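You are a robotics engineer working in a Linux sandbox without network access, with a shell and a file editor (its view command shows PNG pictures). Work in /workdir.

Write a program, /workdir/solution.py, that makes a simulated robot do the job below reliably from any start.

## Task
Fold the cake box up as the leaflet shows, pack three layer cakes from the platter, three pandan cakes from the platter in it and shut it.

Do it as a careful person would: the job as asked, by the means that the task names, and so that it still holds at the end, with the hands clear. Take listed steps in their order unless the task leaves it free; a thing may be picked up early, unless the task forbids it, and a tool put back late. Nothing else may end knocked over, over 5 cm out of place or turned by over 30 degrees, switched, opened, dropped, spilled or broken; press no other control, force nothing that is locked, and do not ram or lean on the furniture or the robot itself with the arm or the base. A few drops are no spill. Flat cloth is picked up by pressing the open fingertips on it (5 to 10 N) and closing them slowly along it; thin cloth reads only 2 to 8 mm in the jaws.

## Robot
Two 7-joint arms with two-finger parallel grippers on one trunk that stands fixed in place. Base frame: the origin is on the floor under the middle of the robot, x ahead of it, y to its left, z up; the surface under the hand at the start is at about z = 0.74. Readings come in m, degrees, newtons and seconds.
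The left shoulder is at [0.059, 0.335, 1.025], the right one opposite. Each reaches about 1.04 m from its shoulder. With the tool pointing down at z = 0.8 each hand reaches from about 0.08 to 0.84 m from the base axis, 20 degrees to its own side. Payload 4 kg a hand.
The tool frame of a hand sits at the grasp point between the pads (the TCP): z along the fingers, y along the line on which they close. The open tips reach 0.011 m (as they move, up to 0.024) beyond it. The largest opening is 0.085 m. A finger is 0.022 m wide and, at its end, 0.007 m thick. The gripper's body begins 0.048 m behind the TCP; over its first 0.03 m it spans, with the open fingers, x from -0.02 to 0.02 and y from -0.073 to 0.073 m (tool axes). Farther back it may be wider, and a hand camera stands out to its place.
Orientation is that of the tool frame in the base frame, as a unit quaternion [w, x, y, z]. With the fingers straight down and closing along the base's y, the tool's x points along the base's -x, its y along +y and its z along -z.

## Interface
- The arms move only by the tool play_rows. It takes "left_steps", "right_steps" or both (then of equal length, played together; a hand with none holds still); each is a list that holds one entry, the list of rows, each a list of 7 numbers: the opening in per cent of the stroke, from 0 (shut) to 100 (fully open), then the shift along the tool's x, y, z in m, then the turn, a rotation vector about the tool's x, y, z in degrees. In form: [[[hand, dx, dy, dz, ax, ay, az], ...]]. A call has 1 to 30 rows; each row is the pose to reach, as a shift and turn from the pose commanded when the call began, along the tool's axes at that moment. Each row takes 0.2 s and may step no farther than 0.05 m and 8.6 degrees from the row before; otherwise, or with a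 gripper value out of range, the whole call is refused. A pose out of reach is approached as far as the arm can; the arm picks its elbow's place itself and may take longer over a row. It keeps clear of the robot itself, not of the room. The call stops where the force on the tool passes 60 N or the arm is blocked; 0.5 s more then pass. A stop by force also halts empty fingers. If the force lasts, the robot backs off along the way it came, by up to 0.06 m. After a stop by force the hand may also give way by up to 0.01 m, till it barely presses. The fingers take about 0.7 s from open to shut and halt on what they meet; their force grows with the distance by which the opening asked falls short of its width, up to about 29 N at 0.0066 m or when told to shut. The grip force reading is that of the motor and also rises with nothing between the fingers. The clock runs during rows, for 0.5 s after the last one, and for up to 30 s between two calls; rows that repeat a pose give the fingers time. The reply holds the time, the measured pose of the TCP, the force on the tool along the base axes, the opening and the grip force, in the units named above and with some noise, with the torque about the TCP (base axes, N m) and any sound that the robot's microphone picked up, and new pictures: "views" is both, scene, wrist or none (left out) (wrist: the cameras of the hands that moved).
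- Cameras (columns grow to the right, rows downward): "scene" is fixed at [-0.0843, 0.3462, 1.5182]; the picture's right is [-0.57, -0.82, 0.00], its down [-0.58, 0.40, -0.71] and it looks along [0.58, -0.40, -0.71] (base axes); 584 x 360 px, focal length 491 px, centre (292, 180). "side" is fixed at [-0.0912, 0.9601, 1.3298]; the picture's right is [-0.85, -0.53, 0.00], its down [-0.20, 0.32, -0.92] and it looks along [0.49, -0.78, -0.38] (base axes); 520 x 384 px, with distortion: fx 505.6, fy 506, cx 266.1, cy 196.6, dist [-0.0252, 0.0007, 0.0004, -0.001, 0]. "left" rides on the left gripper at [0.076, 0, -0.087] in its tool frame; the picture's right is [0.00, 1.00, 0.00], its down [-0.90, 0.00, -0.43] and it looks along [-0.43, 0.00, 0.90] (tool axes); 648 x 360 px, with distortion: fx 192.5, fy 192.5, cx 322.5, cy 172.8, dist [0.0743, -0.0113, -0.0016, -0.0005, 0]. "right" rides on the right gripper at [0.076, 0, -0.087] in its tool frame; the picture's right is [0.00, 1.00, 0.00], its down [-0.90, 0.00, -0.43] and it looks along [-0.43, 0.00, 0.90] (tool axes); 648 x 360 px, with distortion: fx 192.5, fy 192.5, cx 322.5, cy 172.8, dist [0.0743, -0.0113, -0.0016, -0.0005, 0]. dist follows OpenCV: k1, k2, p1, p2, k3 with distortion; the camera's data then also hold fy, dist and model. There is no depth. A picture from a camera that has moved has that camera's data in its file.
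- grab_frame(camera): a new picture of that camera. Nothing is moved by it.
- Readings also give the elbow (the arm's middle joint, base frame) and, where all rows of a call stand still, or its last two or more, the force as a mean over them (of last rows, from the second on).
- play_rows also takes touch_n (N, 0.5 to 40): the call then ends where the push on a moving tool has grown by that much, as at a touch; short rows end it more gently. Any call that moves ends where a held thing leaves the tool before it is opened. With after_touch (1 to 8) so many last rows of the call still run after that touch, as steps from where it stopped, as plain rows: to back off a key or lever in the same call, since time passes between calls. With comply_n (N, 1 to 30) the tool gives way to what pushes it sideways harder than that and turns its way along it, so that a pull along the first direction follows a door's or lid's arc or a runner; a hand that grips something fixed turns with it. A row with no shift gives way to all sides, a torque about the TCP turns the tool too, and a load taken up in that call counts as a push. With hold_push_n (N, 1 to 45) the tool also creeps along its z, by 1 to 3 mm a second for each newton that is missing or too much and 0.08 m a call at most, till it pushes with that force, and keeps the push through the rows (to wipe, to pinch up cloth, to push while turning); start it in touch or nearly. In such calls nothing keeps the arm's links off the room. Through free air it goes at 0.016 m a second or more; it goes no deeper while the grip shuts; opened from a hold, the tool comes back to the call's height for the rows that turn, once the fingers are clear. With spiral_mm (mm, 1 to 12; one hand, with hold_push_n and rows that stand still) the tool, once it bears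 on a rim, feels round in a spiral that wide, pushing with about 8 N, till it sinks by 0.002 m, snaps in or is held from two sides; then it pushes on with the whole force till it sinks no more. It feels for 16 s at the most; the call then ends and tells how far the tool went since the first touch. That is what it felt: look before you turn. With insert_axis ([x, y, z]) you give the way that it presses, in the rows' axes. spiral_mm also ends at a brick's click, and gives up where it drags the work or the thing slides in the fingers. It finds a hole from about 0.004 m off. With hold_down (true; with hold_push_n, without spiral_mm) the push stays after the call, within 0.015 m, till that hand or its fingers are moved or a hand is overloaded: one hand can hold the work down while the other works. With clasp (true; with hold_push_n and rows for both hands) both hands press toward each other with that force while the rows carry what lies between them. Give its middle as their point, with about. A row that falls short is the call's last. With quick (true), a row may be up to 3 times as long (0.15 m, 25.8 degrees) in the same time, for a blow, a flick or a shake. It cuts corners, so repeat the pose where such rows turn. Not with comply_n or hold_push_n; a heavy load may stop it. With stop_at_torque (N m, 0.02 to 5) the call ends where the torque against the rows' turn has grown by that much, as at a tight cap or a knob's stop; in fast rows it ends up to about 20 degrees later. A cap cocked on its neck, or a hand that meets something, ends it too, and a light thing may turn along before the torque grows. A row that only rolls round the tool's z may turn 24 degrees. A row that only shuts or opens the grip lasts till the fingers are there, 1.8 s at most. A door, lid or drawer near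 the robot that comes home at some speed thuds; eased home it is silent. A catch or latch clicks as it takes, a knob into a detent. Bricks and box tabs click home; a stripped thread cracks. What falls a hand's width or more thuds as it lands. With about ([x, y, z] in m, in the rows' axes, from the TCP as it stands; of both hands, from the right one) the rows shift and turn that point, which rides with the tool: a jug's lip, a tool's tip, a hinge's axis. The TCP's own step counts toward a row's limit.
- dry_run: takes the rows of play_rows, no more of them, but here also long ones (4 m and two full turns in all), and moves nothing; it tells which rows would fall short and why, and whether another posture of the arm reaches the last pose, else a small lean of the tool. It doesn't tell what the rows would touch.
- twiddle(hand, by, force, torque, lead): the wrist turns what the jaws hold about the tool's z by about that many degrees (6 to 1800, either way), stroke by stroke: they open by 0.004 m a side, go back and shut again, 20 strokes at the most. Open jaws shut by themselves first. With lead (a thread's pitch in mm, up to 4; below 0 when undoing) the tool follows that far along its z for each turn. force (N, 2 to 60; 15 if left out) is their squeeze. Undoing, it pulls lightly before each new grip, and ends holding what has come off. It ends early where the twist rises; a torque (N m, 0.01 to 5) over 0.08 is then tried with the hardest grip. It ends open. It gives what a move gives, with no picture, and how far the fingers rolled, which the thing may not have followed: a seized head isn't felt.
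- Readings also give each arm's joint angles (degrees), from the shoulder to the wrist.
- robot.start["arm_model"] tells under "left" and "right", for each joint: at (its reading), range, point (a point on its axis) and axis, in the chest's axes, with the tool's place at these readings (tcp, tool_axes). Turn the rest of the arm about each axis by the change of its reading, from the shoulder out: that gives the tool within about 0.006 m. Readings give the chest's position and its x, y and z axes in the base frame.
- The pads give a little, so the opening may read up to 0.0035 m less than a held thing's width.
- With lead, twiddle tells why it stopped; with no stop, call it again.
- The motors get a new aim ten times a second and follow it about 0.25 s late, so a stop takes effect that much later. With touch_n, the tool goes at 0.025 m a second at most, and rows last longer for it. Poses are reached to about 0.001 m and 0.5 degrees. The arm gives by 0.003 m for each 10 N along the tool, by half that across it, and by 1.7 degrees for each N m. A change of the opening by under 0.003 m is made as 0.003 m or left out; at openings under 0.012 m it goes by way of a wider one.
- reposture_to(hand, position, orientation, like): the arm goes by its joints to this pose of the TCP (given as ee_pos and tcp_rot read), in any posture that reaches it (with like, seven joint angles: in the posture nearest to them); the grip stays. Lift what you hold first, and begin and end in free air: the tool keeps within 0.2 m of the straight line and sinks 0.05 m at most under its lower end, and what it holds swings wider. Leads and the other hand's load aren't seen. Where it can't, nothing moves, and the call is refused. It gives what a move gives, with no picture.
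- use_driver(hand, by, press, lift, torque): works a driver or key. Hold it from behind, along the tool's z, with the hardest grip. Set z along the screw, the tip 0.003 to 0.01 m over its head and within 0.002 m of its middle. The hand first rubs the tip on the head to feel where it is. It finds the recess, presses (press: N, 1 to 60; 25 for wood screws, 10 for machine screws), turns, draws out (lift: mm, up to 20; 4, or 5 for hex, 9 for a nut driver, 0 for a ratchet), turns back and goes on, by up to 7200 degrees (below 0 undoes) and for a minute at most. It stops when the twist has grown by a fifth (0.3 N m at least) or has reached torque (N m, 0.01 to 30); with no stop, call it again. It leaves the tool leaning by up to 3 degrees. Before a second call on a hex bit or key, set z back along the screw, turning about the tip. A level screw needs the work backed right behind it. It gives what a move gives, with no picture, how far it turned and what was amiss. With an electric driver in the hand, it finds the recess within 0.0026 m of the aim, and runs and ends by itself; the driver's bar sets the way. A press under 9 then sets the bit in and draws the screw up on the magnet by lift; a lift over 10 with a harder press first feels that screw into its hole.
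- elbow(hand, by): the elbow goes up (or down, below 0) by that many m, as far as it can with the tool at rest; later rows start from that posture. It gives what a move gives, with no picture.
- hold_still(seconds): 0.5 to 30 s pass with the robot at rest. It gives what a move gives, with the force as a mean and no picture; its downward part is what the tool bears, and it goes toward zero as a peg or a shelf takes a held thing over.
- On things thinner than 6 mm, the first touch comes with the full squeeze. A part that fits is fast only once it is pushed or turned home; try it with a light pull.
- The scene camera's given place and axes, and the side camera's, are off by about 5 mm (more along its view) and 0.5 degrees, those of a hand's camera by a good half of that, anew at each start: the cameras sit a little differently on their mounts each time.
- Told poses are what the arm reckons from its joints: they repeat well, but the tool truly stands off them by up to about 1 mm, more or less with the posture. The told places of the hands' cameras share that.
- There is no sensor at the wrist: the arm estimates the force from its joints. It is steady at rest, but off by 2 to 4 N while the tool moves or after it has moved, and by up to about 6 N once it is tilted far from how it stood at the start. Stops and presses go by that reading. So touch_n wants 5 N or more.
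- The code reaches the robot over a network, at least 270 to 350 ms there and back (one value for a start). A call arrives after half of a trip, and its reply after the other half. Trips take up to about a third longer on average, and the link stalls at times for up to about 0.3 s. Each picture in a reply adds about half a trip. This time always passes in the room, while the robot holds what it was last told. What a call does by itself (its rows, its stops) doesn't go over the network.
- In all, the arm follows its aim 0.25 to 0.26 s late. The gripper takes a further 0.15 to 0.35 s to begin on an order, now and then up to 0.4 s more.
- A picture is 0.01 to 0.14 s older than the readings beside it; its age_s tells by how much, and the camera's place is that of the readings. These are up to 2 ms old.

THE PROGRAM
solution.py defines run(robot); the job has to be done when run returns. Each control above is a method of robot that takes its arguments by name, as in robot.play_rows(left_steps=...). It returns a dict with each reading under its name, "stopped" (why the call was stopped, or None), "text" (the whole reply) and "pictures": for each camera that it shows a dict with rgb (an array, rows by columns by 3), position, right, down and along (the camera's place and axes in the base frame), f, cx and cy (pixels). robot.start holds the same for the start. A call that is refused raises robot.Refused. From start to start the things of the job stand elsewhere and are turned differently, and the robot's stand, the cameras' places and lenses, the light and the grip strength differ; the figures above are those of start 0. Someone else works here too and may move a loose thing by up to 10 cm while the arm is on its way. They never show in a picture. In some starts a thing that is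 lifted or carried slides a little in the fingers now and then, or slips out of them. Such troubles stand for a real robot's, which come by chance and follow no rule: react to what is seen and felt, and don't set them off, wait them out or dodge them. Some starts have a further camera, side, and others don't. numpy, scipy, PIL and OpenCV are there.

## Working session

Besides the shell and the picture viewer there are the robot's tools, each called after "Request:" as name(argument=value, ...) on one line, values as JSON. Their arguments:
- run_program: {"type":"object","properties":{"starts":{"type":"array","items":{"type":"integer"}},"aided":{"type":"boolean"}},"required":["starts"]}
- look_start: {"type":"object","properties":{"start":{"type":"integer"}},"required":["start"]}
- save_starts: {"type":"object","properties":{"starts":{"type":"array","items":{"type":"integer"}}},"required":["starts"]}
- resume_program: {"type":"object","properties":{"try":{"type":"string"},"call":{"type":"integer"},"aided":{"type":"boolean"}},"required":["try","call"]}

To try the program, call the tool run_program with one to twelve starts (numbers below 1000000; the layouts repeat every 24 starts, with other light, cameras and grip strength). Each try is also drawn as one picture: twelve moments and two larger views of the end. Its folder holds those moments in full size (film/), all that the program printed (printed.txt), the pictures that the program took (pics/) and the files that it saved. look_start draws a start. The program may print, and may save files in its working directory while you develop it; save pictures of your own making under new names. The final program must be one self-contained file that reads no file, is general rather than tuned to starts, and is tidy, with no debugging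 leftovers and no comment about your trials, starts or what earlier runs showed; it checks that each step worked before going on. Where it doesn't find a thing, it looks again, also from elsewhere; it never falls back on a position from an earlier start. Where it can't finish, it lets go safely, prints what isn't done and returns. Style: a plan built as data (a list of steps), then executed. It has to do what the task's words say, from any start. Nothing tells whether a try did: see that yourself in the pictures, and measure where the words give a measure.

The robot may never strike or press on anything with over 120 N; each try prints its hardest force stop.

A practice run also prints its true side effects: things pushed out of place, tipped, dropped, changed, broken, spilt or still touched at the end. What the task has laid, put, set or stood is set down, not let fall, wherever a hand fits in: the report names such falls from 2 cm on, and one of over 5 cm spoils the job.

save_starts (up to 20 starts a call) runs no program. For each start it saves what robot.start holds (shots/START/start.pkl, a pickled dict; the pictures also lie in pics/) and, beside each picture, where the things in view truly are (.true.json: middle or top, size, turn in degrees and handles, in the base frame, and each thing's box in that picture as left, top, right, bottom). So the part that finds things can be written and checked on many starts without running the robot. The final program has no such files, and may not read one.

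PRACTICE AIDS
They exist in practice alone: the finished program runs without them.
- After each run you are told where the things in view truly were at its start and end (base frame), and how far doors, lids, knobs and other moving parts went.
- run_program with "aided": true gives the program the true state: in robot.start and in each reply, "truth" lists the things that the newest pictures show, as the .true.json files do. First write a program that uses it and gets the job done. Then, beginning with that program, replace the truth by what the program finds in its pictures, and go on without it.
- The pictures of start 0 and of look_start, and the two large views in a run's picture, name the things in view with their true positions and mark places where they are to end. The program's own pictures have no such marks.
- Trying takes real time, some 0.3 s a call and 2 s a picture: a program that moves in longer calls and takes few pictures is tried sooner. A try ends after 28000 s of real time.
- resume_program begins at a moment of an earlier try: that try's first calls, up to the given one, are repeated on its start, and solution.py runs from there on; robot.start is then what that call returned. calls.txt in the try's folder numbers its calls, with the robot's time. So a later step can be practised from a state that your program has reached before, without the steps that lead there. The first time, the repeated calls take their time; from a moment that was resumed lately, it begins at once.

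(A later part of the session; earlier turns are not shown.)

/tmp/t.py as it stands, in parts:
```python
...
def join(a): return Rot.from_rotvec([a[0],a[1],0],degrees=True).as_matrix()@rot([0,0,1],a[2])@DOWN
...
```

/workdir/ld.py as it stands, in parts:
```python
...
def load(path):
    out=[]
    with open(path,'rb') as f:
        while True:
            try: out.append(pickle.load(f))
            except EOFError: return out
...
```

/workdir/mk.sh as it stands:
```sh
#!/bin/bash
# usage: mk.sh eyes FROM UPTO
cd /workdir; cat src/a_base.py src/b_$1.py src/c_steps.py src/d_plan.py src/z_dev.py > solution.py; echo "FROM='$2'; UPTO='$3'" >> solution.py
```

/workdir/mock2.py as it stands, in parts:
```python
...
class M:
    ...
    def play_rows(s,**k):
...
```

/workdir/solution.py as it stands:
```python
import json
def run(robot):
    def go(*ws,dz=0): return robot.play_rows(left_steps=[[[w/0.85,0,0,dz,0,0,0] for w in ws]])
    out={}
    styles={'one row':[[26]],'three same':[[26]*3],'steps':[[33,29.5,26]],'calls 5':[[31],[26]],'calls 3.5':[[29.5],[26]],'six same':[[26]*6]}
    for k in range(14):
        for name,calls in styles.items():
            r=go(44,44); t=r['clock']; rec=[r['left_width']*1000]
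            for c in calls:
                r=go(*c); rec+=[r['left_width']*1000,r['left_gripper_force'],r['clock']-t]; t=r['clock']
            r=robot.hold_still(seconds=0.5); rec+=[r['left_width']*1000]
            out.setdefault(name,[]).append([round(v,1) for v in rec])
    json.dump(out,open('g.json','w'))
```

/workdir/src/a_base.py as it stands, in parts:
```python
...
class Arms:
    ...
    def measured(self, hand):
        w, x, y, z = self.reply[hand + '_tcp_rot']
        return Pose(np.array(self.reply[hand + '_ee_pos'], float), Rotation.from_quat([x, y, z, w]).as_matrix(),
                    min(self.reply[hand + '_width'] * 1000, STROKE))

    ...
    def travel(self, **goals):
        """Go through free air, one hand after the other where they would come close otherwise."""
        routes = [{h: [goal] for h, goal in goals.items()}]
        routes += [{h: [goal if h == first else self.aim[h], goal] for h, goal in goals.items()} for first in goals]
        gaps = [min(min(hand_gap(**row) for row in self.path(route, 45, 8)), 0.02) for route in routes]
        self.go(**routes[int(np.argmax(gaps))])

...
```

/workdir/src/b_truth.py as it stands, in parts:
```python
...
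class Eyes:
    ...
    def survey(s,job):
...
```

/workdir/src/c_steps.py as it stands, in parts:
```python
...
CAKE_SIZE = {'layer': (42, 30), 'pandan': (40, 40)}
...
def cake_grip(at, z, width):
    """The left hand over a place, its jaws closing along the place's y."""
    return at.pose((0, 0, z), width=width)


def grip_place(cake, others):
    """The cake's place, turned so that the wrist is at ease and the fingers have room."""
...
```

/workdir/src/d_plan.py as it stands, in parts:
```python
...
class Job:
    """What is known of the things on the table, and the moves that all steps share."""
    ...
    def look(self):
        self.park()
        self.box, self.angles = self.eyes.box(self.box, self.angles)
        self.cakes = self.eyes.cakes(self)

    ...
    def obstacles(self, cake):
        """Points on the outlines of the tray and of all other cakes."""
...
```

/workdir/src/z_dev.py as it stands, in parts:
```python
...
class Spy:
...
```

Request:
run_program(starts=[1,21], aided=true)

```text
start 1: the program ran to its end; ended at 450 s after 280 calls; force stops 0; side effects: none; picture: runs/058_start1/film.png
truly, at the start (base frame, m): cake box middle [0.479, -0.254, 0.741], turned -178.0 degrees; layer cake middle [0.533, -0.017, 0.755], turned 88.0 degrees; cake box inside top [0.479, -0.256, 0.743], turned -178.0 degrees; layer cake middle [0.603, -0.014, 0.755], turned 97.0 degrees; layer cake middle [0.463, -0.021, 0.755], turned 95.0 degrees; pandan cake middle [0.599, 0.056, 0.755], turned 93.0 degrees; pandan cake middle [0.46, 0.049, 0.755], turned -167.0 degrees; pandan cake middle [0.529, 0.053, 0.755], turned 143.0 degrees; cake box back wall middle [0.483, -0.355, 0.741], turned to -0.0 degrees (shut 90.0, open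 0.0); cake box left back ear middle [0.599, -0.35, 0.741], turned to 0.0 degrees (shut 90.0, open 0.0); cake box left side middle [0.595, -0.249, 0.741], turned to 0.0 degrees (shut 90.0, open 0.0); cake box lid middle [0.487, -0.451, 0.741], turned to 0.0 degrees (shut 90.0, open 0.0); cake box left lid wing middle [0.593, -0.45, 0.741], turned to 0.0 degrees (shut 90.0, open 0.0); cake box right back ear middle [0.367, -0.359, 0.741], turned to 0.0 degrees (shut 90.0, open 0.0); cake box front wall middle [0.475, -0.153, 0.741], turned to -0.0 degrees (shut 90.0, open 0.0); cake box left front ear middle [0.591, -0.147, 0.741], turned to -0.0 degrees (shut 90.0, open 0.0)
truly, at the end (base frame, m): cake box middle [0.479, -0.254, 0.741], turned -178.0 degrees; layer cake middle [0.533, -0.017, 0.755], turned 88.0 degrees; cake box inside top [0.479, -0.256, 0.743], turned -178.0 degrees; layer cake middle [0.603, -0.014, 0.755], turned 97.0 degrees; layer cake middle [0.463, -0.021, 0.755], turned 95.0 degrees; pandan cake middle [0.599, 0.056, 0.755], turned 93.0 degrees; pandan cake middle [0.46, 0.049, 0.755], turned -167.0 degrees; pandan cake middle [0.529, 0.053, 0.755], turned 143.0 degrees; cake box back wall middle [0.483, -0.355, 0.741], turned to -0.0 degrees (shut 90.0, open 0.0); cake box left back ear middle [0.599, -0.35, 0.741], turned to 0.0 degrees (shut 90.0, open 0.0); cake box left side middle [0.595, -0.249, 0.741], turned to 0.0 degrees (shut 90.0, open 0.0); cake box lid middle [0.487, -0.451, 0.741], turned to 0.0 degrees (shut 90.0, open 0.0); cake box left lid wing middle [0.593, -0.45, 0.741], turned to 0.0 degrees (shut 90.0, open 0.0); cake box right back ear middle [0.367, -0.359, 0.741], turned to 0.0 degrees (shut 90.0, open 0.0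); cake box front wall middle [0.475, -0.153, 0.741], turned to -0.0 degrees (shut 90.0, open 0.0); cake box left front ear middle [0.591, -0.147, 0.741], turned to -0.0 degrees (shut 90.0, open 0.0)
truly, parts that move: cake box back wall turns from 90 (shut) to 0 (open) degrees: -0 at the start, -0 to -0 on the way, -0 at the end; cake box left back ear turns from 90 (shut) to 0 (open) degrees: 0 at the start, 0 to 0 on the way, 0 at the end; cake box left side turns from 90 (shut) to 0 (open) degrees: 0 at the start, 0 to 0 on the way, 0 at the end; cake box lid turns from 90 (shut) to 0 (open) degrees: 0 at the start, 0 to 0 on the way, 0 at the end; cake box left lid wing turns from 90 (shut) to 0 (open) degrees: 0 at the start, 0 to 0 on the way, 0 at the end; cake box right back ear turns from 90 (shut) to 0 (open) degrees: 0 at the start, 0 to 0 on the way, 0 at the end; cake box front wall turns from 90 (shut) to 0 (open) degrees: -0 at the start, -0 to -0 on the way, -0 at the end; cake box left front ear turns from 90 (shut) to 0 (open) degrees: -0 at the start, -0 to -0 on the way, -0 at the end

start 21: the program ran to its end; ended at 444 s after 280 calls; force stops 0; side effects: none; picture: runs/058_start21/film.png
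truly, at the start (base frame, m): cake box middle [0.519, -0.319, 0.741], turned 168.0 degrees; layer cake middle [0.54, -0.07, 0.755], turned 115.0 degrees; cake box inside top [0.519, -0.321, 0.743], turned 168.0 degrees; layer cake middle [0.604, -0.042, 0.755], turned 108.0 degrees; layer cake middle [0.669, -0.014, 0.755], turned 117.0 degrees; pandan cake middle [0.577, 0.022, 0.755], turned 163.0 degrees; pandan cake middle [0.512, -0.005, 0.755], turned -147.0 degrees; pandan cake middle [0.641, 0.05, 0.755], turned 113.0 degrees; platter middle [0.591, -0.011, 0.746], turned 113.0 degrees; cake box front wall middle [0.541, -0.22, 0.741], turned to -0.0 degrees (shut 90.0, open 0.0); cake box left side middle [0.633, -0.344, 0.741], turned to 0.0 degrees (shut 90.0, open 0.0); cake box wall top middle [0.547, -0.193, 0.741], turned to -0.0 degrees (shut 90.0, open 0.0); cake box left front ear middle [0.655, -0.244, 0.741], turned to -0.0 degrees (shut 90.0, open 0.0); cake box back wall middle [0.498, -0.418, 0.741], turned to -0.0 degrees (shut 90.0, open 0.0); cake box inner wall middle [0.553, -0.166, 0.741], turned to -0.0 degrees (shut 90.0, open 0.0); cake box right side middle [0.406, -0.294, 0.741], turned to 0.0 degrees (shut 90.0, open 0.0)
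truly, at the end (base frame, m): cake box middle [0.519, -0.319, 0.741], turned 168.0 degrees; layer cake middle [0.54, -0.07, 0.755], turned 115.0 degrees; cake box inside top [0.519, -0.321, 0.743], turned 168.0 degrees; layer cake middle [0.604, -0.042, 0.755], turned 108.0 degrees; layer cake middle [0.669, -0.014, 0.755], turned 117.0 degrees; pandan cake middle [0.577, 0.022, 0.755], turned 163.0 degrees; pandan cake middle [0.512, -0.005, 0.755], turned -147.0 degrees; pandan cake middle [0.641, 0.05, 0.755], turned 113.0 degrees; platter middle [0.591, -0.011, 0.746], turned 113.0 degrees; cake box front wall middle [0.541, -0.22, 0.741], turned to -0.0 degrees (shut 90.0, open 0.0); cake box left side middle [0.633, -0.344, 0.741], turned to 0.0 degrees (shut 90.0, open 0.0); cake box wall top middle [0.547, -0.193, 0.741], turned to -0.0 degrees (shut 90.0, open 0.0); cake box left front ear middle [0.655, -0.244, 0.741], turned to -0.0 degrees (shut 90.0, open 0.0); cake box back wall middle [0.498, -0.418, 0.741], turned to -0.0 degrees (shut 90.0, open 0.0); cake box inner wall middle [0.553, -0.166, 0.741], turned to -0.0 degrees (shut 90.0, open 0.0); cake box right side middle [0.406, -0.294, 0.741], turned to 0.0 degrees (shut 90.0, open 0.0)
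truly, parts that move: cake box front wall turns from 90 (shut) to 0 (open) degrees: -0 at the start, -0 to -0 on the way, -0 at the end; cake box left side turns from 90 (shut) to 0 (open) degrees: 0 at the start, 0 to 0 on the way, 0 at the end; cake box wall top turns from 90 (shut) to 0 (open) degrees: -0 at the start, -0 to -0 on the way, -0 at the end; cake box left front ear turns from 90 (shut) to 0 (open) degrees: -0 at the start, -0 to -0 on the way, -0 at the end; cake box back wall turns from 90 (shut) to 0 (open) degrees: -0 at the start, -0 to -0 on the way, -0 at the end; cake box inner wall turns from 90 (shut) to 0 (open) degrees: -0 at the start, -0 to -0 on the way, -0 at the end; cake box right side turns from 90 (shut) to 0 (open) degrees: 0 at the start, 0 to 0 on the way, 0 at the end
```

```bash
cd /workdir; python3 - <<'E'
import json,glob
for R in sorted(glob.glob('runs/058_*')):
    print(R)
    for k,v in json.load(open(R+'/g.json')).items():
        print(' ',k,'open',sorted({r[0] for r in v}),'|',' '.join(f'{r[-4]}/{r[-3]:.0f}/{r[-2]}'+(f'>{r[-1]}' if r[-1]!=r[-4] else '') for r in v))
E
```

```text
runs/058_start1
  one row open [43.5, 44.1, 44.4] | 26.4/0/1.7 26.4/0/1.6 26.1/0/1.5 26.1/0/1.6 26.1/0/1.9 26.1/0/1.6 25.5/0/1.4 25.5/0/1.5 25.5/0/1.6 26.4/0/1.5 26.4/0/1.5 26.1/0/1.4 26.1/0/1.4 25.5/0/1.4
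  three same open [43.5, 44.1, 44.4] | 26.4/0/2.1 26.4/0/1.9 26.1/0/1.8 26.1/0/1.9 26.1/0/1.9 26.1/0/1.8 25.5/0/1.9 25.5/0/1.8 25.5/0/1.9 26.4/0/1.9 26.4/0/1.9 26.1/0/2.0 26.1/0/1.8 25.5/0/2.0
  steps open [43.5, 44.1, 44.4] | 26.4/0/2.0 26.1/0/1.8 26.1/0/1.8 26.1/0/1.9 26.1/0/1.8 25.5/0/1.9 25.5/0/1.8 25.5/0/1.9 26.4/0/1.9 26.4/0/1.8 26.1/0/1.8 26.1/0/1.8 25.5/0/1.8 26.1/0/1.8
  calls 5 open [43.5, 44.1, 44.4, 44.7] | 26.4/0/1.4 26.1/0/1.4 26.1/0/1.4 26.1/0/1.4 26.1/0/1.5 25.5/0/1.3 25.5/0/1.5 25.5/0/1.3 26.4/0/1.2 26.4/0/1.5 26.1/0/1.5 26.1/0/1.2 25.5/0/1.4 26.1/0/1.4
  calls 3.5 open [43.5, 44.1, 44.4] | 26.4/0/1.6 26.1/0/1.6 26.1/0/1.5 26.1/0/1.5 26.1/0/1.6 25.5/0/1.6 25.5/0/1.6 25.5/0/1.6 26.4/0/1.6 26.4/0/1.6 26.1/0/1.5 26.1/0/1.6 25.5/0/1.6 26.1/0/1.6
  six same open [43.5, 44.1, 44.4] | 26.4/0/2.7 26.1/0/2.5 26.1/0/2.4 26.1/0/2.4 26.1/0/2.4 25.5/0/2.5 25.5/0/2.4 25.5/0/2.5 26.4/0/2.6 26.4/0/2.4 26.1/0/2.4 26.1/0/2.4 25.5/0/2.6 26.1/0/2.6
runs/058_start21
  one row open [43.7, 43.9, 44.4, 44.9] | 26.5/0/1.4 26.5/0/1.4 26.5/0/1.5 26.0/0/1.4 26.0/0/1.4 25.5/0/1.5 25.5/0/1.4 26.5/0/1.4 26.5/0/1.6 26.5/0/1.7 26.5/0/1.4 26.0/0/1.7 26.0/0/1.5 26.0/0/1.5
  three same open [43.7, 43.9, 44.4, 44.9] | 26.5/0/1.9 26.5/0/1.9 26.5/0/2.0 26.0/0/2.0 26.0/0/1.8 25.5/0/2.0 25.5/0/1.8 26.5/0/1.8 26.5/0/2.1 26.5/0/1.8 26.5/0/2.0 26.0/0/1.8 26.0/0/2.1 26.0/0/1.8
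  steps open [43.7, 43.9, 44.4, 44.9] | 26.5/0/2.0 26.5/0/1.8 26.0/0/1.9 26.0/0/1.9 25.5/0/1.9 25.5/0/1.8 26.5/0/1.8 26.5/0/1.8 26.5/0/2.1 26.5/0/1.8 26.0/0/1.8 26.0/0/1.8 26.0/0/1.9 25.5/0/1.8
  calls 5 open [43.7, 43.9, 44.4, 44.9] | 26.5/0/1.2 26.5/0/1.7 26.0/0/1.4 26.0/0/1.2 25.5/0/1.2 25.5/0/1.4 26.5/0/1.2 26.5/0/1.4 26.5/0/1.5 26.5/0/1.2 26.0/0/1.6 26.0/0/1.4 26.0/0/1.5 25.5/0/1.4
  calls 3.5 open [43.7, 43.9, 44.4, 44.9] | 26.5/0/1.6 26.5/0/1.6 26.0/0/1.5 26.0/0/1.6 25.5/0/1.5 25.5/0/1.6 25.5/0/1.5 26.5/0/1.5 26.5/0/1.5 26.5/0/1.6 26.0/0/1.6 26.0/0/1.5 26.0/0/1.5 25.5/0/1.6
  six same open [43.7, 43.9, 44.4, 44.9] | 26.5/0/2.4 26.5/0/2.7 26.0/0/2.4 26.0/0/2.6 25.5/0/2.4 25.5/0/2.4 26.5/0/2.4 26.5/0/2.7 26.5/0/2.5 26.5/0/2.5 26.0/0/2.4 26.0/0/2.4 26.0/0/2.4 25.5/0/2.4
```

```bash
cd /workdir; ./mk.sh truth "" ""; cat >> solution.py <<'E'
import json
def run(robot):
    global SPY
    SPY=Spy(robot); job=Job(SPY); job.eyes.survey(job); job.look(); arms=job.arms; out=[]
    for kind in('layer','pandan'):
        for cake,d in zip([c for c in job.cakes if c.kind==kind],(1.8,2.4,3.0)):
            width=CAKE_SIZE[kind][1]; W={'layer':30,'pandan':39.4}[kind]; rec=[]
            at=grip_place(cake,job.obstacles(cake))
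            arms.travel(left=cake_grip(at,100,width+14)); P=cake_grip(at,13,width-3)
            arms.go(step=20,left=P._replace(width=width+14))
            for k in range(24):
                e=arms.measured('left').width-width-14
                r=robot.play_rows(left_steps=[[[(W-d-e)/0.85,0,0,0,0,0,0]]]); r2=robot.hold_still(seconds=0.5)
                rec.append([round(e,1),r['left_width']*1000,r['left_gripper_force'],r2['left_width']*1000,r2['left_gripper_force'],bool(r['stopped'])])
                arms.go(left=P._replace(width=width+14))
            arms.go(left=cake_grip(at,100,width+14)); out.append([kind,d,rec])
    json.dump(out,open('g.json','w'))
E
```

```text
(no output)
```

Request:
run_program(starts=[1,21,3,4], aided=true)

```text
start 1: the program ran to its end; ended at 685 s after 462 calls; force stops 0; side effects: pandan cake broken; layer cake broken; picture: runs/059_start1/film.png
truly, at the start (base frame, m): cake box middle [0.479, -0.254, 0.741], turned -178.0 degrees; layer cake middle [0.533, -0.017, 0.755], turned 88.0 degrees; cake box inside top [0.479, -0.256, 0.743], turned -178.0 degrees; layer cake middle [0.603, -0.014, 0.755], turned 97.0 degrees; layer cake middle [0.463, -0.021, 0.755], turned 95.0 degrees; pandan cake middle [0.599, 0.056, 0.755], turned 93.0 degrees; pandan cake middle [0.46, 0.049, 0.755], turned -167.0 degrees; pandan cake middle [0.529, 0.053, 0.755], turned 143.0 degrees; cake box back wall middle [0.483, -0.355, 0.741], turned to -0.0 degrees (shut 90.0, open 0.0); cake box left back ear middle [0.599, -0.35, 0.741], turned to 0.0 degrees (shut 90.0, open 0.0); cake box left side middle [0.595, -0.249, 0.741], turned to 0.0 degrees (shut 90.0, open 0.0); cake box lid middle [0.487, -0.451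, 0.741], turned to 0.0 degrees (shut 90.0, open 0.0); cake box left lid wing middle [0.593, -0.45, 0.741], turned to 0.0 degrees (shut 90.0, open 0.0); cake box right back ear middle [0.367, -0.359, 0.741], turned to 0.0 degrees (shut 90.0, open 0.0); cake box front wall middle [0.475, -0.153, 0.741], turned to -0.0 degrees (shut 90.0, open 0.0); cake box left front ear middle [0.591, -0.147, 0.741], turned to -0.0 degrees (shut 90.0, open 0.0)
truly, at the end (base frame, m): cake box middle [0.479, -0.254, 0.741], turned -178.0 degrees; layer cake middle [0.534, -0.018, 0.755], turned 88.0 degrees; cake box inside top [0.479, -0.256, 0.743], turned -178.0 degrees; layer cake middle [0.604, -0.014, 0.755], turned 97.0 degrees; layer cake middle [0.463, -0.021, 0.755], turned 95.0 degrees; pandan cake middle [0.6, 0.055, 0.755], turned 94.0 degrees; pandan cake middle [0.46, 0.048, 0.755], turned -168.0 degrees; pandan cake middle [0.529, 0.053, 0.755], turned 143.0 degrees; platter middle [0.531, 0.017, 0.746], turned 93.0 degrees; cake box inner wall middle [0.472, -0.097, 0.741], turned to -0.0 degrees (shut 90.0, open 0.0); cake box wall top middle [0.474, -0.125, 0.741], turned to -0.0 degrees (shut 90.0, open 0.0); cake box left front ear middle [0.591, -0.147, 0.741], turned to -0.0 degrees (shut 90.0, open 0.0); cake box front wall middle [0.475, -0.153, 0.741], turned to -0.0 degrees (shut 90.0, open 0.0); cake box lid middle [0.487, -0.451, 0.741], turned to 0.0 degrees (shut 90.0, open 0.0); cake box left lid wing middle [0.593, -0.45, 0.741], turned to 0.0 degrees (shut 90.0, open 0.0); cake box back wall middle [0.483, -0.355, 0.741], turned to -0.0 degrees (shut 90.0, open 0.0)
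truly, parts that move: cake box back wall turns from 90 (shut) to 0 (open) degrees: -0 at the start, -0 to -0 on the way, -0 at the end; cake box left back ear turns from 90 (shut) to 0 (open) degrees: 0 at the start, 0 to 0 on the way, 0 at the end; cake box left side turns from 90 (shut) to 0 (open) degrees: 0 at the start, 0 to 0 on the way, 0 at the end; cake box lid turns from 90 (shut) to 0 (open) degrees: 0 at the start, 0 to 0 on the way, 0 at the end; cake box left lid wing turns from 90 (shut) to 0 (open) degrees: 0 at the start, 0 to 0 on the way, 0 at the end; cake box right back ear turns from 90 (shut) to 0 (open) degrees: 0 at the start, 0 to 0 on the way, 0 at the end; cake box front wall turns from 90 (shut) to 0 (open) degrees: -0 at the start, -0 to -0 on the way, -0 at the end; cake box left front ear turns from 90 (shut) to 0 (open) degrees: -0 at the start, -0 to -0 on the way, -0 at the end

start 21: the program ran to its end; ended at 680 s after 462 calls; force stops 0; side effects: none; picture: runs/059_start21/film.png
truly, at the start (base frame, m): cake box middle [0.519, -0.319, 0.741], turned 168.0 degrees; layer cake middle [0.54, -0.07, 0.755], turned 115.0 degrees; cake box inside top [0.519, -0.321, 0.743], turned 168.0 degrees; layer cake middle [0.604, -0.042, 0.755], turned 108.0 degrees; layer cake middle [0.669, -0.014, 0.755], turned 117.0 degrees; pandan cake middle [0.577, 0.022, 0.755], turned 163.0 degrees; pandan cake middle [0.512, -0.005, 0.755], turned -147.0 degrees; pandan cake middle [0.641, 0.05, 0.755], turned 113.0 degrees; platter middle [0.591, -0.011, 0.746], turned 113.0 degrees; cake box front wall middle [0.541, -0.22, 0.741], turned to -0.0 degrees (shut 90.0, open 0.0); cake box left side middle [0.633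, -0.344, 0.741], turned to 0.0 degrees (shut 90.0, open 0.0); cake box wall top middle [0.547, -0.193, 0.741], turned to -0.0 degrees (shut 90.0, open 0.0); cake box left front ear middle [0.655, -0.244, 0.741], turned to -0.0 degrees (shut 90.0, open 0.0); cake box back wall middle [0.498, -0.418, 0.741], turned to -0.0 degrees (shut 90.0, open 0.0); cake box inner wall middle [0.553, -0.166, 0.741], turned to -0.0 degrees (shut 90.0, open 0.0); cake box right side middle [0.406, -0.294, 0.741], turned to 0.0 degrees (shut 90.0, open 0.0)
truly, at the end (base frame, m): cake box middle [0.519, -0.319, 0.741], turned 168.0 degrees; layer cake middle [0.54, -0.07, 0.755], turned 115.0 degrees; cake box inside top [0.519, -0.321, 0.743], turned 168.0 degrees; layer cake middle [0.604, -0.043, 0.755], turned 108.0 degrees; layer cake middle [0.669, -0.015, 0.755], turned 117.0 degrees; pandan cake middle [0.576, 0.022, 0.755], turned 163.0 degrees; pandan cake middle [0.512, -0.005, 0.755], turned -148.0 degrees; pandan cake middle [0.64, 0.051, 0.755], turned 114.0 degrees; platter middle [0.591, -0.011, 0.746], turned 113.0 degrees; cake box lid middle [0.477, -0.512, 0.741], turned to 0.0 degrees (shut 90.0, open 0.0); cake box inner wall middle [0.553, -0.166, 0.741], turned to -0.0 degrees (shut 90.0, open 0.0); cake box left lid wing middle [0.58, -0.538, 0.741], turned to 0.0 degrees (shut 90.0, open 0.0); cake box back wall middle [0.498, -0.418, 0.741], turned to -0.0 degrees (shut 90.0, open 0.0); cake box lid flap middle [0.457, -0.601, 0.741], turned to 0.0 degrees (shut 90.0, open 0.0); green napkin middle [0.738, 0.291, 0.755], its own corners [[0.709, 0.27, 0.741], [0.683, 0.3, 0.77], [0.676, 0.351, 0.743], [0.834, 0.217, 0.741]], 29% lying open; cake box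 left back ear middle [0.611, -0.443, 0.741], turned to 0.0 degrees (shut 90.0, open 0.0)
truly, parts that move: cake box front wall turns from 90 (shut) to 0 (open) degrees: -0 at the start, -0 to -0 on the way, -0 at the end; cake box left side turns from 90 (shut) to 0 (open) degrees: 0 at the start, 0 to 0 on the way, 0 at the end; cake box wall top turns from 90 (shut) to 0 (open) degrees: -0 at the start, -0 to -0 on the way, -0 at the end; cake box left front ear turns from 90 (shut) to 0 (open) degrees: -0 at the start, -0 to -0 on the way, -0 at the end; cake box back wall turns from 90 (shut) to 0 (open) degrees: -0 at the start, -0 to -0 on the way, -0 at the end; cake box inner wall turns from 90 (shut) to 0 (open) degrees: -0 at the start, -0 to -0 on the way, -0 at the end; cake box right side turns from 90 (shut) to 0 (open) degrees: 0 at the start, 0 to 0 on the way, 0 at the end; cake box right front ear turns from 90 (shut) to 0 (open) degrees: -0 at the start, -0 to -0 on the way, -0 at the end

start 3: the program ran to its end; ended at 692 s after 462 calls; force stops 0; side effects: layer cake broken; layer cake broken; layer cake broken; picture: runs/059_start3/film.png
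truly, at the start (base frame, m): cake box middle [0.48, -0.103, 0.741], turned -162.0 degrees; layer cake middle [0.37, 0.205, 0.755], turned -21.0 degrees; cake box inside top [0.48, -0.104, 0.743], turned -162.0 degrees; layer cake middle [0.399, 0.269, 0.755], turned -30.0 degrees; layer cake middle [0.429, 0.332, 0.755], turned -23.0 degrees; pandan cake middle [0.492, 0.303, 0.755], turned 75.0 degrees; pandan cake middle [0.463, 0.239, 0.755], turned 25.0 degrees; pandan cake middle [0.433, 0.176, 0.755], turned -25.0 degrees; green napkin middle [0.638, 0.441, 0.755], its own corners [[0.609, 0.42, 0.741], [0.583, 0.45, 0.77], [0.576, 0.501, 0.743], [0.734, 0.367, 0.741]], 29% lying open; cake box right front ear middle [0.337, -0.042, 0.741], turned to -0.0 degrees (shut 90.0, open 0.0); cake box front wall middle [0.448, -0.007, 0.741], turned to -0.0 degrees (shut 90.0, open 0.0); cake box wall top middle [0.439, 0.02, 0.741], turned to -0.0 degrees (shut 90.0, open 0.0); cake box inner wall middle [0.43, 0.046, 0.741], turned to -0.0 degrees (shut 90.0, open 0.0); cake box right side middle [0.369, -0.139, 0.741], turned to 0.0 degrees (shut 90.0, open 0.0); platter middle [0.43, 0.255, 0.746], turned -25.0 degrees; cake box left front ear middle [0.558, 0.031, 0.741], turned to -0.0 degrees (shut 90.0, open 0.0)
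truly, at the end (base frame, m): cake box middle [0.48, -0.103, 0.741], turned -162.0 degrees; layer cake middle [0.37, 0.206, 0.755], turned -21.0 degrees; cake box inside top [0.48, -0.104, 0.743], turned -162.0 degrees; layer cake middle [0.4, 0.269, 0.755], turned -30.0 degrees; layer cake middle [0.429, 0.333, 0.755], turned -23.0 degrees; pandan cake middle [0.463, 0.223, 0.754], turned 23.0 degrees; pandan cake middle [0.438, 0.173, 0.755], turned -19.0 degrees; pandan cake middle [0.492, 0.303, 0.755], turned 75.0 degrees; platter middle [0.43, 0.254, 0.746], turned -25.0 degrees; cake box inner wall middle [0.43, 0.046, 0.741], turned to -0.0 degrees (shut 90.0, open 0.0); cake box wall top middle [0.439, 0.02, 0.741], turned to -0.0 degrees (shut 90.0, open 0.0); cake box front wall middle [0.448, -0.007, 0.741], turned to -0.0 degrees (shut 90.0, open 0.0); cake box left front ear middle [0.558, 0.031, 0.741], turned to -0.0 degrees (shut 90.0, open 0.0); cake box lid middle [0.541, -0.29, 0.741], turned to 0.0 degrees (shut 90.0, open 0.0); cake box left lid wing middle [0.643, -0.26, 0.741], turned to 0.0 degrees (shut 90.0, open 0.0); cake box right front ear middle [0.337, -0.042, 0.741], turned to -0.0 degrees (shut 90.0, open 0.0)
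truly, parts that move: cake box right front ear turns from 90 (shut) to 0 (open) degrees: -0 at the start, -0 to -0 on the way, -0 at the end; cake box front wall turns from 90 (shut) to 0 (open) degrees: -0 at the start, -0 to -0 on the way, -0 at the end; cake box wall top turns from 90 (shut) to 0 (open) degrees: -0 at the start, -0 to -0 on the way, -0 at the end; cake box inner wall turns from 90 (shut) to 0 (open) degrees: -0 at the start, -0 to -0 on the way, -0 at the end; cake box right side turns from 90 (shut) to 0 (open) degrees: 0 at the start, 0 to 0 on the way, 0 at the end; cake box left front ear turns from 90 (shut) to 0 (open) degrees: -0 at the start, -0 to -0 on the way, -0 at the end; cake box right back ear turns from 90 (shut) to 0 (open) degrees: 0 at the start, 0 to 0 on the way, 0 at the end; cake box back wall turns from 90 (shut) to 0 (open) degrees: -0 at the start, -0 to -0 on the way, -0 at the end

start 4: the program ran to its end; ended at 701 s after 462 calls; force stops 0; side effects: none; picture: runs/059_start4/film.png
truly, at the start (base frame, m): cake box middle [0.507, -0.235, 0.741], turned 159.0 degrees; layer cake middle [0.403, 0.145, 0.755], turned 117.0 degrees; cake box inside top [0.506, -0.237, 0.743], turned 159.0 degrees; layer cake middle [0.53, 0.204, 0.755], turned 119.0 degrees; layer cake middle [0.466, 0.175, 0.755], turned 110.0 degrees; pandan cake middle [0.501, 0.267, 0.755], turned 115.0 degrees; pandan cake middle [0.437, 0.238, 0.755], turned 165.0 degrees; pandan cake middle [0.373, 0.209, 0.755], turned -145.0 degrees; cake box wall top middle [0.552, -0.114, 0.741], turned to -0.0 degrees (shut 90.0, open 0.0); cake box inner wall middle [0.562, -0.089, 0.741], turned to -0.0 degrees (shut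 90.0, open 0.0); cake box front wall middle [0.543, -0.14, 0.741], turned to -0.0 degrees (shut 90.0, open 0.0); cake box right front ear middle [0.434, -0.099, 0.741], turned to -0.0 degrees (shut 90.0, open 0.0); cake box left front ear middle [0.652, -0.18, 0.741], turned to -0.0 degrees (shut 90.0, open 0.0); cake box right side middle [0.398, -0.194, 0.741], turned to 0.0 degrees (shut 90.0, open 0.0); platter middle [0.452, 0.205, 0.746], turned 115.0 degrees; cake box left side middle [0.616, -0.276, 0.741], turned to 0.0 degrees (shut 90.0, open 0.0)
truly, at the end (base frame, m): cake box middle [0.507, -0.235, 0.741], turned 159.0 degrees; layer cake middle [0.403, 0.146, 0.755], turned 117.0 degrees; cake box inside top [0.506, -0.237, 0.743], turned 159.0 degrees; layer cake middle [0.531, 0.203, 0.755], turned 119.0 degrees; layer cake middle [0.466, 0.175, 0.755], turned 110.0 degrees; pandan cake middle [0.442, 0.229, 0.754], turned 166.0 degrees; pandan cake middle [0.5, 0.268, 0.755], turned 116.0 degrees; pandan cake middle [0.371, 0.209, 0.755], turned -146.0 degrees; platter middle [0.452, 0.205, 0.746], turned 115.0 degrees; cake box lid middle [0.438, -0.42, 0.741], turned to 0.0 degrees (shut 90.0, open 0.0); cake box left lid wing middle [0.536, -0.46, 0.741], turned to 0.0 degrees (shut 90.0, open 0.0); cake box back wall middle [0.472, -0.33, 0.741], turned to -0.0 degrees (shut 90.0, open 0.0); cake box lid flap middle [0.406, -0.506, 0.741], turned to 0.0 degrees (shut 90.0, open 0.0); cake box left back ear middle [0.58, -0.37, 0.741], turned to 0.0 degrees (shut 90.0, open 0.0); cake box right lid wing middle [0.338, -0.386, 0.741], turned to 0.0 degrees (shut 90.0, open 0.0); cake box right back ear middle [0.363, -0.289, 0.741], turned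 to 0.0 degrees (shut 90.0, open 0.0)
truly, parts that move: cake box wall top turns from 90 (shut) to 0 (open) degrees: -0 at the start, -0 to -0 on the way, -0 at the end; cake box inner wall turns from 90 (shut) to 0 (open) degrees: -0 at the start, -0 to -0 on the way, -0 at the end; cake box front wall turns from 90 (shut) to 0 (open) degrees: -0 at the start, -0 to -0 on the way, -0 at the end; cake box right front ear turns from 90 (shut) to 0 (open) degrees: -0 at the start, -0 to -0 on the way, -0 at the end; cake box left front ear turns from 90 (shut) to 0 (open) degrees: -0 at the start, -0 to -0 on the way, -0 at the end; cake box right side turns from 90 (shut) to 0 (open) degrees: 0 at the start, 0 to 0 on the way, 0 at the end; cake box left side turns from 90 (shut) to 0 (open) degrees: 0 at the start, 0 to 0 on the way, 0 at the end; cake box right back ear turns from 90 (shut) to 0 (open) degrees: 0 at the start, 0 to 0 on the way, 0 at the end
```

```bash
cd /workdir; cat > /tmp/g.py <<'E'
import json,glob,sys,numpy as np
for R in sorted(glob.glob(f'runs/{sys.argv[1]}_*')):
    print(R)
    for k,d,v in json.load(open(R+'/g.json')):
        v=np.array(v,float); print(f'  {k} {d} w {v[:,3].mean():.1f}±{v[:,3].std():.2f} g {v[:,4].mean():.2f}±{v[:,4].std():.2f} first/last6 {v[:6,4].mean():.1f} {v[-6:,4].mean():.1f} min {v[:,[2,4]].min():.1f} max {v[:,[2,4]].max():.1f} stops {v[:,5].sum():.0f}',[(i,*r[1:5].round(1).tolist()) for i,r in enumerate(v) if r[5] or r[2]>4.3 or abs(r[1]-r[3])>0.5][:3])
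E
python3 /tmp/g.py 059
```

```text
runs/059_start1
  layer 1.8 w 28.2±0.36 g 0.89±1.02 first/last6 2.0 0.1 min 0.0 max 3.5 stops 1 [(11, 28.1, 0.1, 28.1, 0.2)]
  layer 2.4 w 27.5±0.56 g 2.58±0.75 first/last6 2.5 2.7 min 0.7 max 4.0 stops 0 [(7, 26.7, 3.0, 27.3, 3.5), (15, 27.5, 2.3, 28.1, 2.2), (19, 27.5, 2.2, 28.1, 2.0)]
  layer 3.0 w 27.2±0.38 g 1.24±1.63 first/last6 3.5 0.1 min 0.0 max 4.4 stops 1 [(8, 27.3, 0.0, 27.3, 0.1)]
  pandan 1.8 w 37.2±0.58 g 2.03±0.62 first/last6 1.8 2.1 min 0.6 max 3.1 stops 1 [(13, 38.0, 0.6, 38.3, 1.0)]
  pandan 2.4 w 37.1±0.57 g 1.59±0.53 first/last6 1.9 1.6 min 0.8 max 26.7 stops 0 [(3, 34.8, 26.7, 38.0, 1.1)]
  pandan 3.0 w 36.7±0.18 g 0.16±0.18 first/last6 0.4 0.1 min 0.0 max 23.9 stops 0 [(0, 32.5, 23.9, 36.5, 0.4)]
runs/059_start21
  layer 1.8 w 28.0±0.36 g 0.75±0.79 first/last6 1.6 0.1 min 0.0 max 2.5 stops 1 [(10, 27.6, 0.1, 28.1, 0.9)]
  layer 2.4 w 27.6±0.44 g 0.96±0.91 first/last6 2.1 0.1 min 0.0 max 2.9 stops 1 [(10, 27.6, 0.0, 27.6, 1.2)]
  layer 3.0 w 27.4±0.24 g 2.10±0.38 first/last6 2.1 2.1 min 1.2 max 2.9 stops 0 []
  pandan 1.8 w 37.6±0.51 g 1.00±0.56 first/last6 1.3 0.4 min 0.0 max 2.7 stops 2 [(13, 38.0, 0.1, 38.0, 0.2), (17, 37.3, 0.0, 37.5, 0.7)]
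  pandan 2.4 w 37.4±0.15 g 1.23±0.28 first/last6 1.3 1.2 min 0.1 max 17.6 stops 2 [(4, 37.5, 1.5, 37.5, 1.1), (8, 36.8, 17.6, 37.5, 1.2), (12, 40.0, 0.1, 37.5, 0.9)]
  pandan 3.0 w 36.0±0.55 g 2.33±4.27 first/last6 4.8 1.2 min 0.5 max 22.7 stops 1 [(0, 36.8, 0.6, 36.8, 0.9), (3, 35.7, 9.4, 34.5, 22.7)]
runs/059_start3
  layer 1.8 w 27.8±0.47 g 1.50±0.96 first/last6 2.0 0.6 min 0.0 max 3.7 stops 1 [(20, 27.9, 0.0, 27.9, 0.1)]
  layer 2.4 w 27.8±0.21 g 0.58±0.79 first/last6 1.6 0.0 min 0.0 max 2.7 stops 1 [(8, 27.9, 0.1, 27.9, 0.0)]
  layer 3.0 w 27.2±0.38 g 1.84±1.21 first/last6 2.2 0.2 min 0.0 max 19.4 stops 3 [(2, 27.5, 2.7, 27.3, 2.2), (9, 27.5, 2.5, 27.3, 2.2), (14, 27.5, 2.6, 27.3, 1.9)]
  pandan 1.8 w 37.9±0.24 g 0.37±0.24 first/last6 0.4 0.4 min 0.0 max 18.9 stops 0 [(1, 33.6, 18.9, 38.0, 0.3)]
  pandan 2.4 w 37.2±0.50 g 0.30±0.38 first/last6 0.5 0.1 min 0.0 max 2.2 stops 1 [(11, 27.3, 0.0, 36.3, 0.2)]
  pandan 3.0 w 36.3±0.67 g 0.45±0.40 first/last6 0.7 0.4 min 0.0 max 2.7 stops 2 [(4, 46.0, 0.0, 36.3, 0.1), (11, 34.4, 0.6, 37.2, 0.2), (18, 31.5, 0.1, 36.7, 0.5)]
runs/059_start4
  layer 1.8 w 28.4±0.45 g 0.88±0.78 first/last6 1.6 0.1 min 0.0 max 2.6 stops 1 [(7, 27.6, 0.1, 27.9, 0.5), (8, 28.5, 0.9, 27.9, 1.6)]
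  layer 2.4 w 27.8±0.42 g 2.06±1.14 first/last6 2.7 1.1 min 0.0 max 4.3 stops 1 [(18, 26.7, 3.7, 27.3, 3.5), (20, 27.3, 0.0, 27.6, 0.9)]
  layer 3.0 w 27.2±0.37 g 3.02±0.63 first/last6 3.1 2.8 min 0.1 max 4.3 stops 1 [(23, 26.7, 0.1, 27.3, 0.9)]
  pandan 1.8 w 38.3±0.25 g 0.92±0.45 first/last6 1.2 0.8 min 0.0 max 22.4 stops 14 [(0, 38.4, 0.3, 38.4, 1.1), (1, 38.4, 0.9, 38.4, 0.8), (4, 38.4, 0.6, 38.4, 0.9)]
  pandan 2.4 w 36.9±0.82 g 1.16±1.06 first/last6 1.8 1.3 min 0.0 max 5.1 stops 0 [(0, 36.3, 4.5, 36.3, 5.1), (16, 33.9, 0.4, 37.2, 0.5)]
  pandan 3.0 w 36.6±0.47 g 1.58±0.93 first/last6 2.5 0.8 min 0.2 max 25.5 stops 6 [(3, 36.3, 0.5, 36.3, 1.4), (6, 37.2, 4.0, 36.3, 1.4), (8, 36.3, 0.7, 36.9, 0.6)]
```

```bash
cd /workdir; cat > solution.py <<'E'
import json
def run(robot):
    out={}; z=[1]
    def go(ws,move=0):
        z[0]*=-1; n=len(ws)
        return robot.play_rows(left_steps=[[[w/0.85,0,0,z[0]*move*(i+1)/n,0,0,0] for i,w in enumerate(ws)]])
    styles={'only':([28],0),'moving':([28],0.002),'ramp':([40,36,32,28],0.008)}
    for k in range(50):
        for name,(ws,move) in styles.items():
            r=go([44,44,44],-move if 0 else move); t=r['clock']; rec=[]
            r=go(ws,move)
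            for i in range(4):
                rec.append([round(r['clock']-t,2),round(r['left_width']*1000,1),r['left_gripper_force'],(r.get('stopped') or '')[:60]])
                if i<3: r=robot.dry_run(left_steps=[[[33,0,0,0,0,0,0]]])
                if 'left_width' not in r: r=robot.hold_still(seconds=0.5)
            out.setdefault(name,[]).append(rec)
    json.dump(out,open('g.json','w'))
E
```

```text
(no output)
```

Request:
run_program(starts=[1,3], aided=true)

```text
start 1: the program ran to its end; ended at 1263 s after 1200 calls; force stops 0; side effects: none; picture: runs/060_start1/film.png
truly, at the start (base frame, m): cake box middle [0.479, -0.254, 0.741], turned -178.0 degrees; layer cake middle [0.533, -0.017, 0.755], turned 88.0 degrees; cake box inside top [0.479, -0.256, 0.743], turned -178.0 degrees; layer cake middle [0.603, -0.014, 0.755], turned 97.0 degrees; layer cake middle [0.463, -0.021, 0.755], turned 95.0 degrees; pandan cake middle [0.599, 0.056, 0.755], turned 93.0 degrees; pandan cake middle [0.46, 0.049, 0.755], turned -167.0 degrees; pandan cake middle [0.529, 0.053, 0.755], turned 143.0 degrees; cake box back wall middle [0.483, -0.355, 0.741], turned to -0.0 degrees (shut 90.0, open 0.0); cake box left back ear middle [0.599, -0.35, 0.741], turned to 0.0 degrees (shut 90.0, open 0.0); cake box left side middle [0.595, -0.249, 0.741], turned to 0.0 degrees (shut 90.0, open 0.0); cake box lid middle [0.487, -0.451, 0.741], turned to 0.0 degrees (shut 90.0, open 0.0); cake box left lid wing middle [0.593, -0.45, 0.741], turned to 0.0 degrees (shut 90.0, open 0.0); cake box right back ear middle [0.367, -0.359, 0.741], turned to 0.0 degrees (shut 90.0, open 0.0); cake box front wall middle [0.475, -0.153, 0.741],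 turned to -0.0 degrees (shut 90.0, open 0.0); cake box left front ear middle [0.591, -0.147, 0.741], turned to -0.0 degrees (shut 90.0, open 0.0)
truly, at the end (base frame, m): cake box middle [0.479, -0.254, 0.741], turned -178.0 degrees; layer cake middle [0.533, -0.017, 0.755], turned 88.0 degrees; cake box inside top [0.479, -0.256, 0.743], turned -178.0 degrees; layer cake middle [0.603, -0.014, 0.755], turned 97.0 degrees; layer cake middle [0.463, -0.021, 0.755], turned 95.0 degrees; pandan cake middle [0.599, 0.056, 0.755], turned 93.0 degrees; pandan cake middle [0.46, 0.049, 0.755], turned -167.0 degrees; pandan cake middle [0.529, 0.053, 0.755], turned 143.0 degrees; cake box back wall middle [0.483, -0.355, 0.741], turned to -0.0 degrees (shut 90.0, open 0.0); cake box left back ear middle [0.599, -0.35, 0.741], turned to 0.0 degrees (shut 90.0, open 0.0); cake box left side middle [0.595, -0.249, 0.741], turned to 0.0 degrees (shut 90.0, open 0.0); cake box lid middle [0.487, -0.451, 0.741], turned to 0.0 degrees (shut 90.0, open 0.0); cake box left lid wing middle [0.593, -0.45, 0.741], turned to 0.0 degrees (shut 90.0, open 0.0); cake box right back ear middle [0.367, -0.359, 0.741], turned to 0.0 degrees (shut 90.0, open 0.0); cake box front wall middle [0.475, -0.153, 0.741], turned to -0.0 degrees (shut 90.0, open 0.0); cake box left front ear middle [0.591, -0.147, 0.741], turned to -0.0 degrees (shut 90.0, open 0.0)
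truly, parts that move: cake box back wall turns from 90 (shut) to 0 (open) degrees: -0 at the start, -0 to -0 on the way, -0 at the end; cake box left back ear turns from 90 (shut) to 0 (open) degrees: 0 at the start, 0 to 0 on the way, 0 at the end; cake box left side turns from 90 (shut) to 0 (open) degrees: 0 at the start, 0 to 0 on the way, 0 at the end; cake box lid turns from 90 (shut) to 0 (open) degrees: 0 at the start, 0 to 0 on the way, 0 at the end; cake box left lid wing turns from 90 (shut) to 0 (open) degrees: 0 at the start, 0 to 0 on the way, 0 at the end; cake box right back ear turns from 90 (shut) to 0 (open) degrees: 0 at the start, 0 to 0 on the way, 0 at the end; cake box front wall turns from 90 (shut) to 0 (open) degrees: -0 at the start, -0 to -0 on the way, -0 at the end; cake box left front ear turns from 90 (shut) to 0 (open) degrees: -0 at the start, -0 to -0 on the way, -0 at the end

start 3: the program ran to its end; ended at 1245 s after 1200 calls; force stops 0; side effects: none; picture: runs/060_start3/film.png
truly, at the start (base frame, m): cake box middle [0.48, -0.103, 0.741], turned -162.0 degrees; layer cake middle [0.37, 0.205, 0.755], turned -21.0 degrees; cake box inside top [0.48, -0.104, 0.743], turned -162.0 degrees; layer cake middle [0.399, 0.269, 0.755], turned -30.0 degrees; layer cake middle [0.429, 0.332, 0.755], turned -23.0 degrees; pandan cake middle [0.492, 0.303, 0.755], turned 75.0 degrees; pandan cake middle [0.463, 0.239, 0.755], turned 25.0 degrees; pandan cake middle [0.433, 0.176, 0.755], turned -25.0 degrees; green napkin middle [0.638, 0.441, 0.755], its own corners [[0.609, 0.42, 0.741], [0.583, 0.45, 0.77], [0.576, 0.501, 0.743], [0.734, 0.367, 0.741]], 29% lying open; cake box right front ear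 middle [0.337, -0.042, 0.741], turned to -0.0 degrees (shut 90.0, open 0.0); cake box front wall middle [0.448, -0.007, 0.741], turned to -0.0 degrees (shut 90.0, open 0.0); cake box wall top middle [0.439, 0.02, 0.741], turned to -0.0 degrees (shut 90.0, open 0.0); cake box inner wall middle [0.43, 0.046, 0.741], turned to -0.0 degrees (shut 90.0, open 0.0); cake box right side middle [0.369, -0.139, 0.741], turned to 0.0 degrees (shut 90.0, open 0.0); platter middle [0.43, 0.255, 0.746], turned -25.0 degrees; cake box left front ear middle [0.558, 0.031, 0.741], turned to -0.0 degrees (shut 90.0, open 0.0)
truly, at the end (base frame, m): cake box middle [0.48, -0.103, 0.741], turned -162.0 degrees; layer cake middle [0.37, 0.205, 0.755], turned -21.0 degrees; cake box inside top [0.48, -0.104, 0.743], turned -162.0 degrees; layer cake middle [0.399, 0.269, 0.755], turned -30.0 degrees; layer cake middle [0.429, 0.332, 0.755], turned -23.0 degrees; pandan cake middle [0.492, 0.303, 0.755], turned 75.0 degrees; pandan cake middle [0.463, 0.239, 0.755], turned 25.0 degrees; pandan cake middle [0.433, 0.176, 0.755], turned -25.0 degrees; green napkin middle [0.638, 0.441, 0.755], its own corners [[0.609, 0.42, 0.741], [0.583, 0.45, 0.77], [0.576, 0.501, 0.743], [0.734, 0.367, 0.741]], 29% lying open; cake box right front ear middle [0.337, -0.042, 0.741], turned to -0.0 degrees (shut 90.0, open 0.0); cake box front wall middle [0.448, -0.007, 0.741], turned to -0.0 degrees (shut 90.0, open 0.0); cake box wall top middle [0.439, 0.02, 0.741], turned to -0.0 degrees (shut 90.0, open 0.0); cake box inner wall middle [0.43, 0.046, 0.741], turned to -0.0 degrees (shut 90.0, open 0.0); cake box right side middle [0.369, -0.139, 0.741], turned to 0.0 degrees (shut 90.0, open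 0.0); platter middle [0.43, 0.255, 0.746], turned -25.0 degrees; cake box left front ear middle [0.558, 0.031, 0.741], turned to -0.0 degrees (shut 90.0, open 0.0)
truly, parts that move: cake box right front ear turns from 90 (shut) to 0 (open) degrees: -0 at the start, -0 to -0 on the way, -0 at the end; cake box front wall turns from 90 (shut) to 0 (open) degrees: -0 at the start, -0 to -0 on the way, -0 at the end; cake box wall top turns from 90 (shut) to 0 (open) degrees: -0 at the start, -0 to -0 on the way, -0 at the end; cake box inner wall turns from 90 (shut) to 0 (open) degrees: -0 at the start, -0 to -0 on the way, -0 at the end; cake box right side turns from 90 (shut) to 0 (open) degrees: 0 at the start, 0 to 0 on the way, 0 at the end; cake box left front ear turns from 90 (shut) to 0 (open) degrees: -0 at the start, -0 to -0 on the way, -0 at the end
```

```bash
cd /workdir; cat > /tmp/g2.py <<'E'
import json,glob,sys,numpy as np
for R in sorted(glob.glob(f'runs/{sys.argv[1]}_*')):
    print(R)
    for k,v in json.load(open(R+'/g.json')).items():
        print(' ',k,'t0',np.percentile([r[0][0] for r in v],[0,25,50,75,100]).round(2),'typ',[r[:3] for r in v[0]])
        odd=[r for r in v if any(s[1]<26.8 or s[3] for s in r) or r[1][1]>29.3]
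        print('    odd',len(odd),'of',len(v))
        for r in odd[:5]: print('      ',' '.join(f'{s[0]}:{s[1]}/{s[2]}'+('!' if s[3] else '') for s in r))
E
python3 /tmp/g2.py 060
```

```text
runs/060_start1
  only t0 [1.2 1.4 1.5 1.5 1.9] typ [[1.6, 28.4, 0.1], [3.3, 28.4, 0.1], [5.0, 28.4, 0.1], [6.6, 28.4, 0.0]]
    odd 0 of 50
  moving t0 [1.5 1.5 1.5 1.6 1.6] typ [[1.5, 28.4, 0.0], [3.2, 28.4, 0.0], [4.9, 28.4, 0.0], [6.6, 28.4, 0.1]]
    odd 0 of 50
  ramp t0 [1.6 1.6 1.7 1.7 1.8] typ [[1.7, 28.1, 0.0], [3.3, 28.1, 0.0], [5.1, 28.1, 0.1], [6.8, 28.1, 0.1]]
    odd 0 of 50
runs/060_start3
  only t0 [1.3  1.4  1.45 1.5  1.8 ] typ [[1.4, 27.9, 0.1], [3.2, 27.9, 0.0], [4.8, 27.9, 0.1], [6.5, 27.9, 0.0]]
    odd 0 of 50
  moving t0 [1.4 1.5 1.5 1.6 1.8] typ [[1.5, 27.9, 0.1], [3.2, 27.9, 0.0], [4.8, 27.9, 0.1], [6.4, 27.9, 0.0]]
    odd 0 of 50
  ramp t0 [1.6 1.6 1.6 1.7 1.8] typ [[1.7, 27.9, 0.0], [3.3, 27.9, 0.0], [5.0, 27.9, 0.0], [6.6, 27.9, 0.1]]
    odd 0 of 50
```

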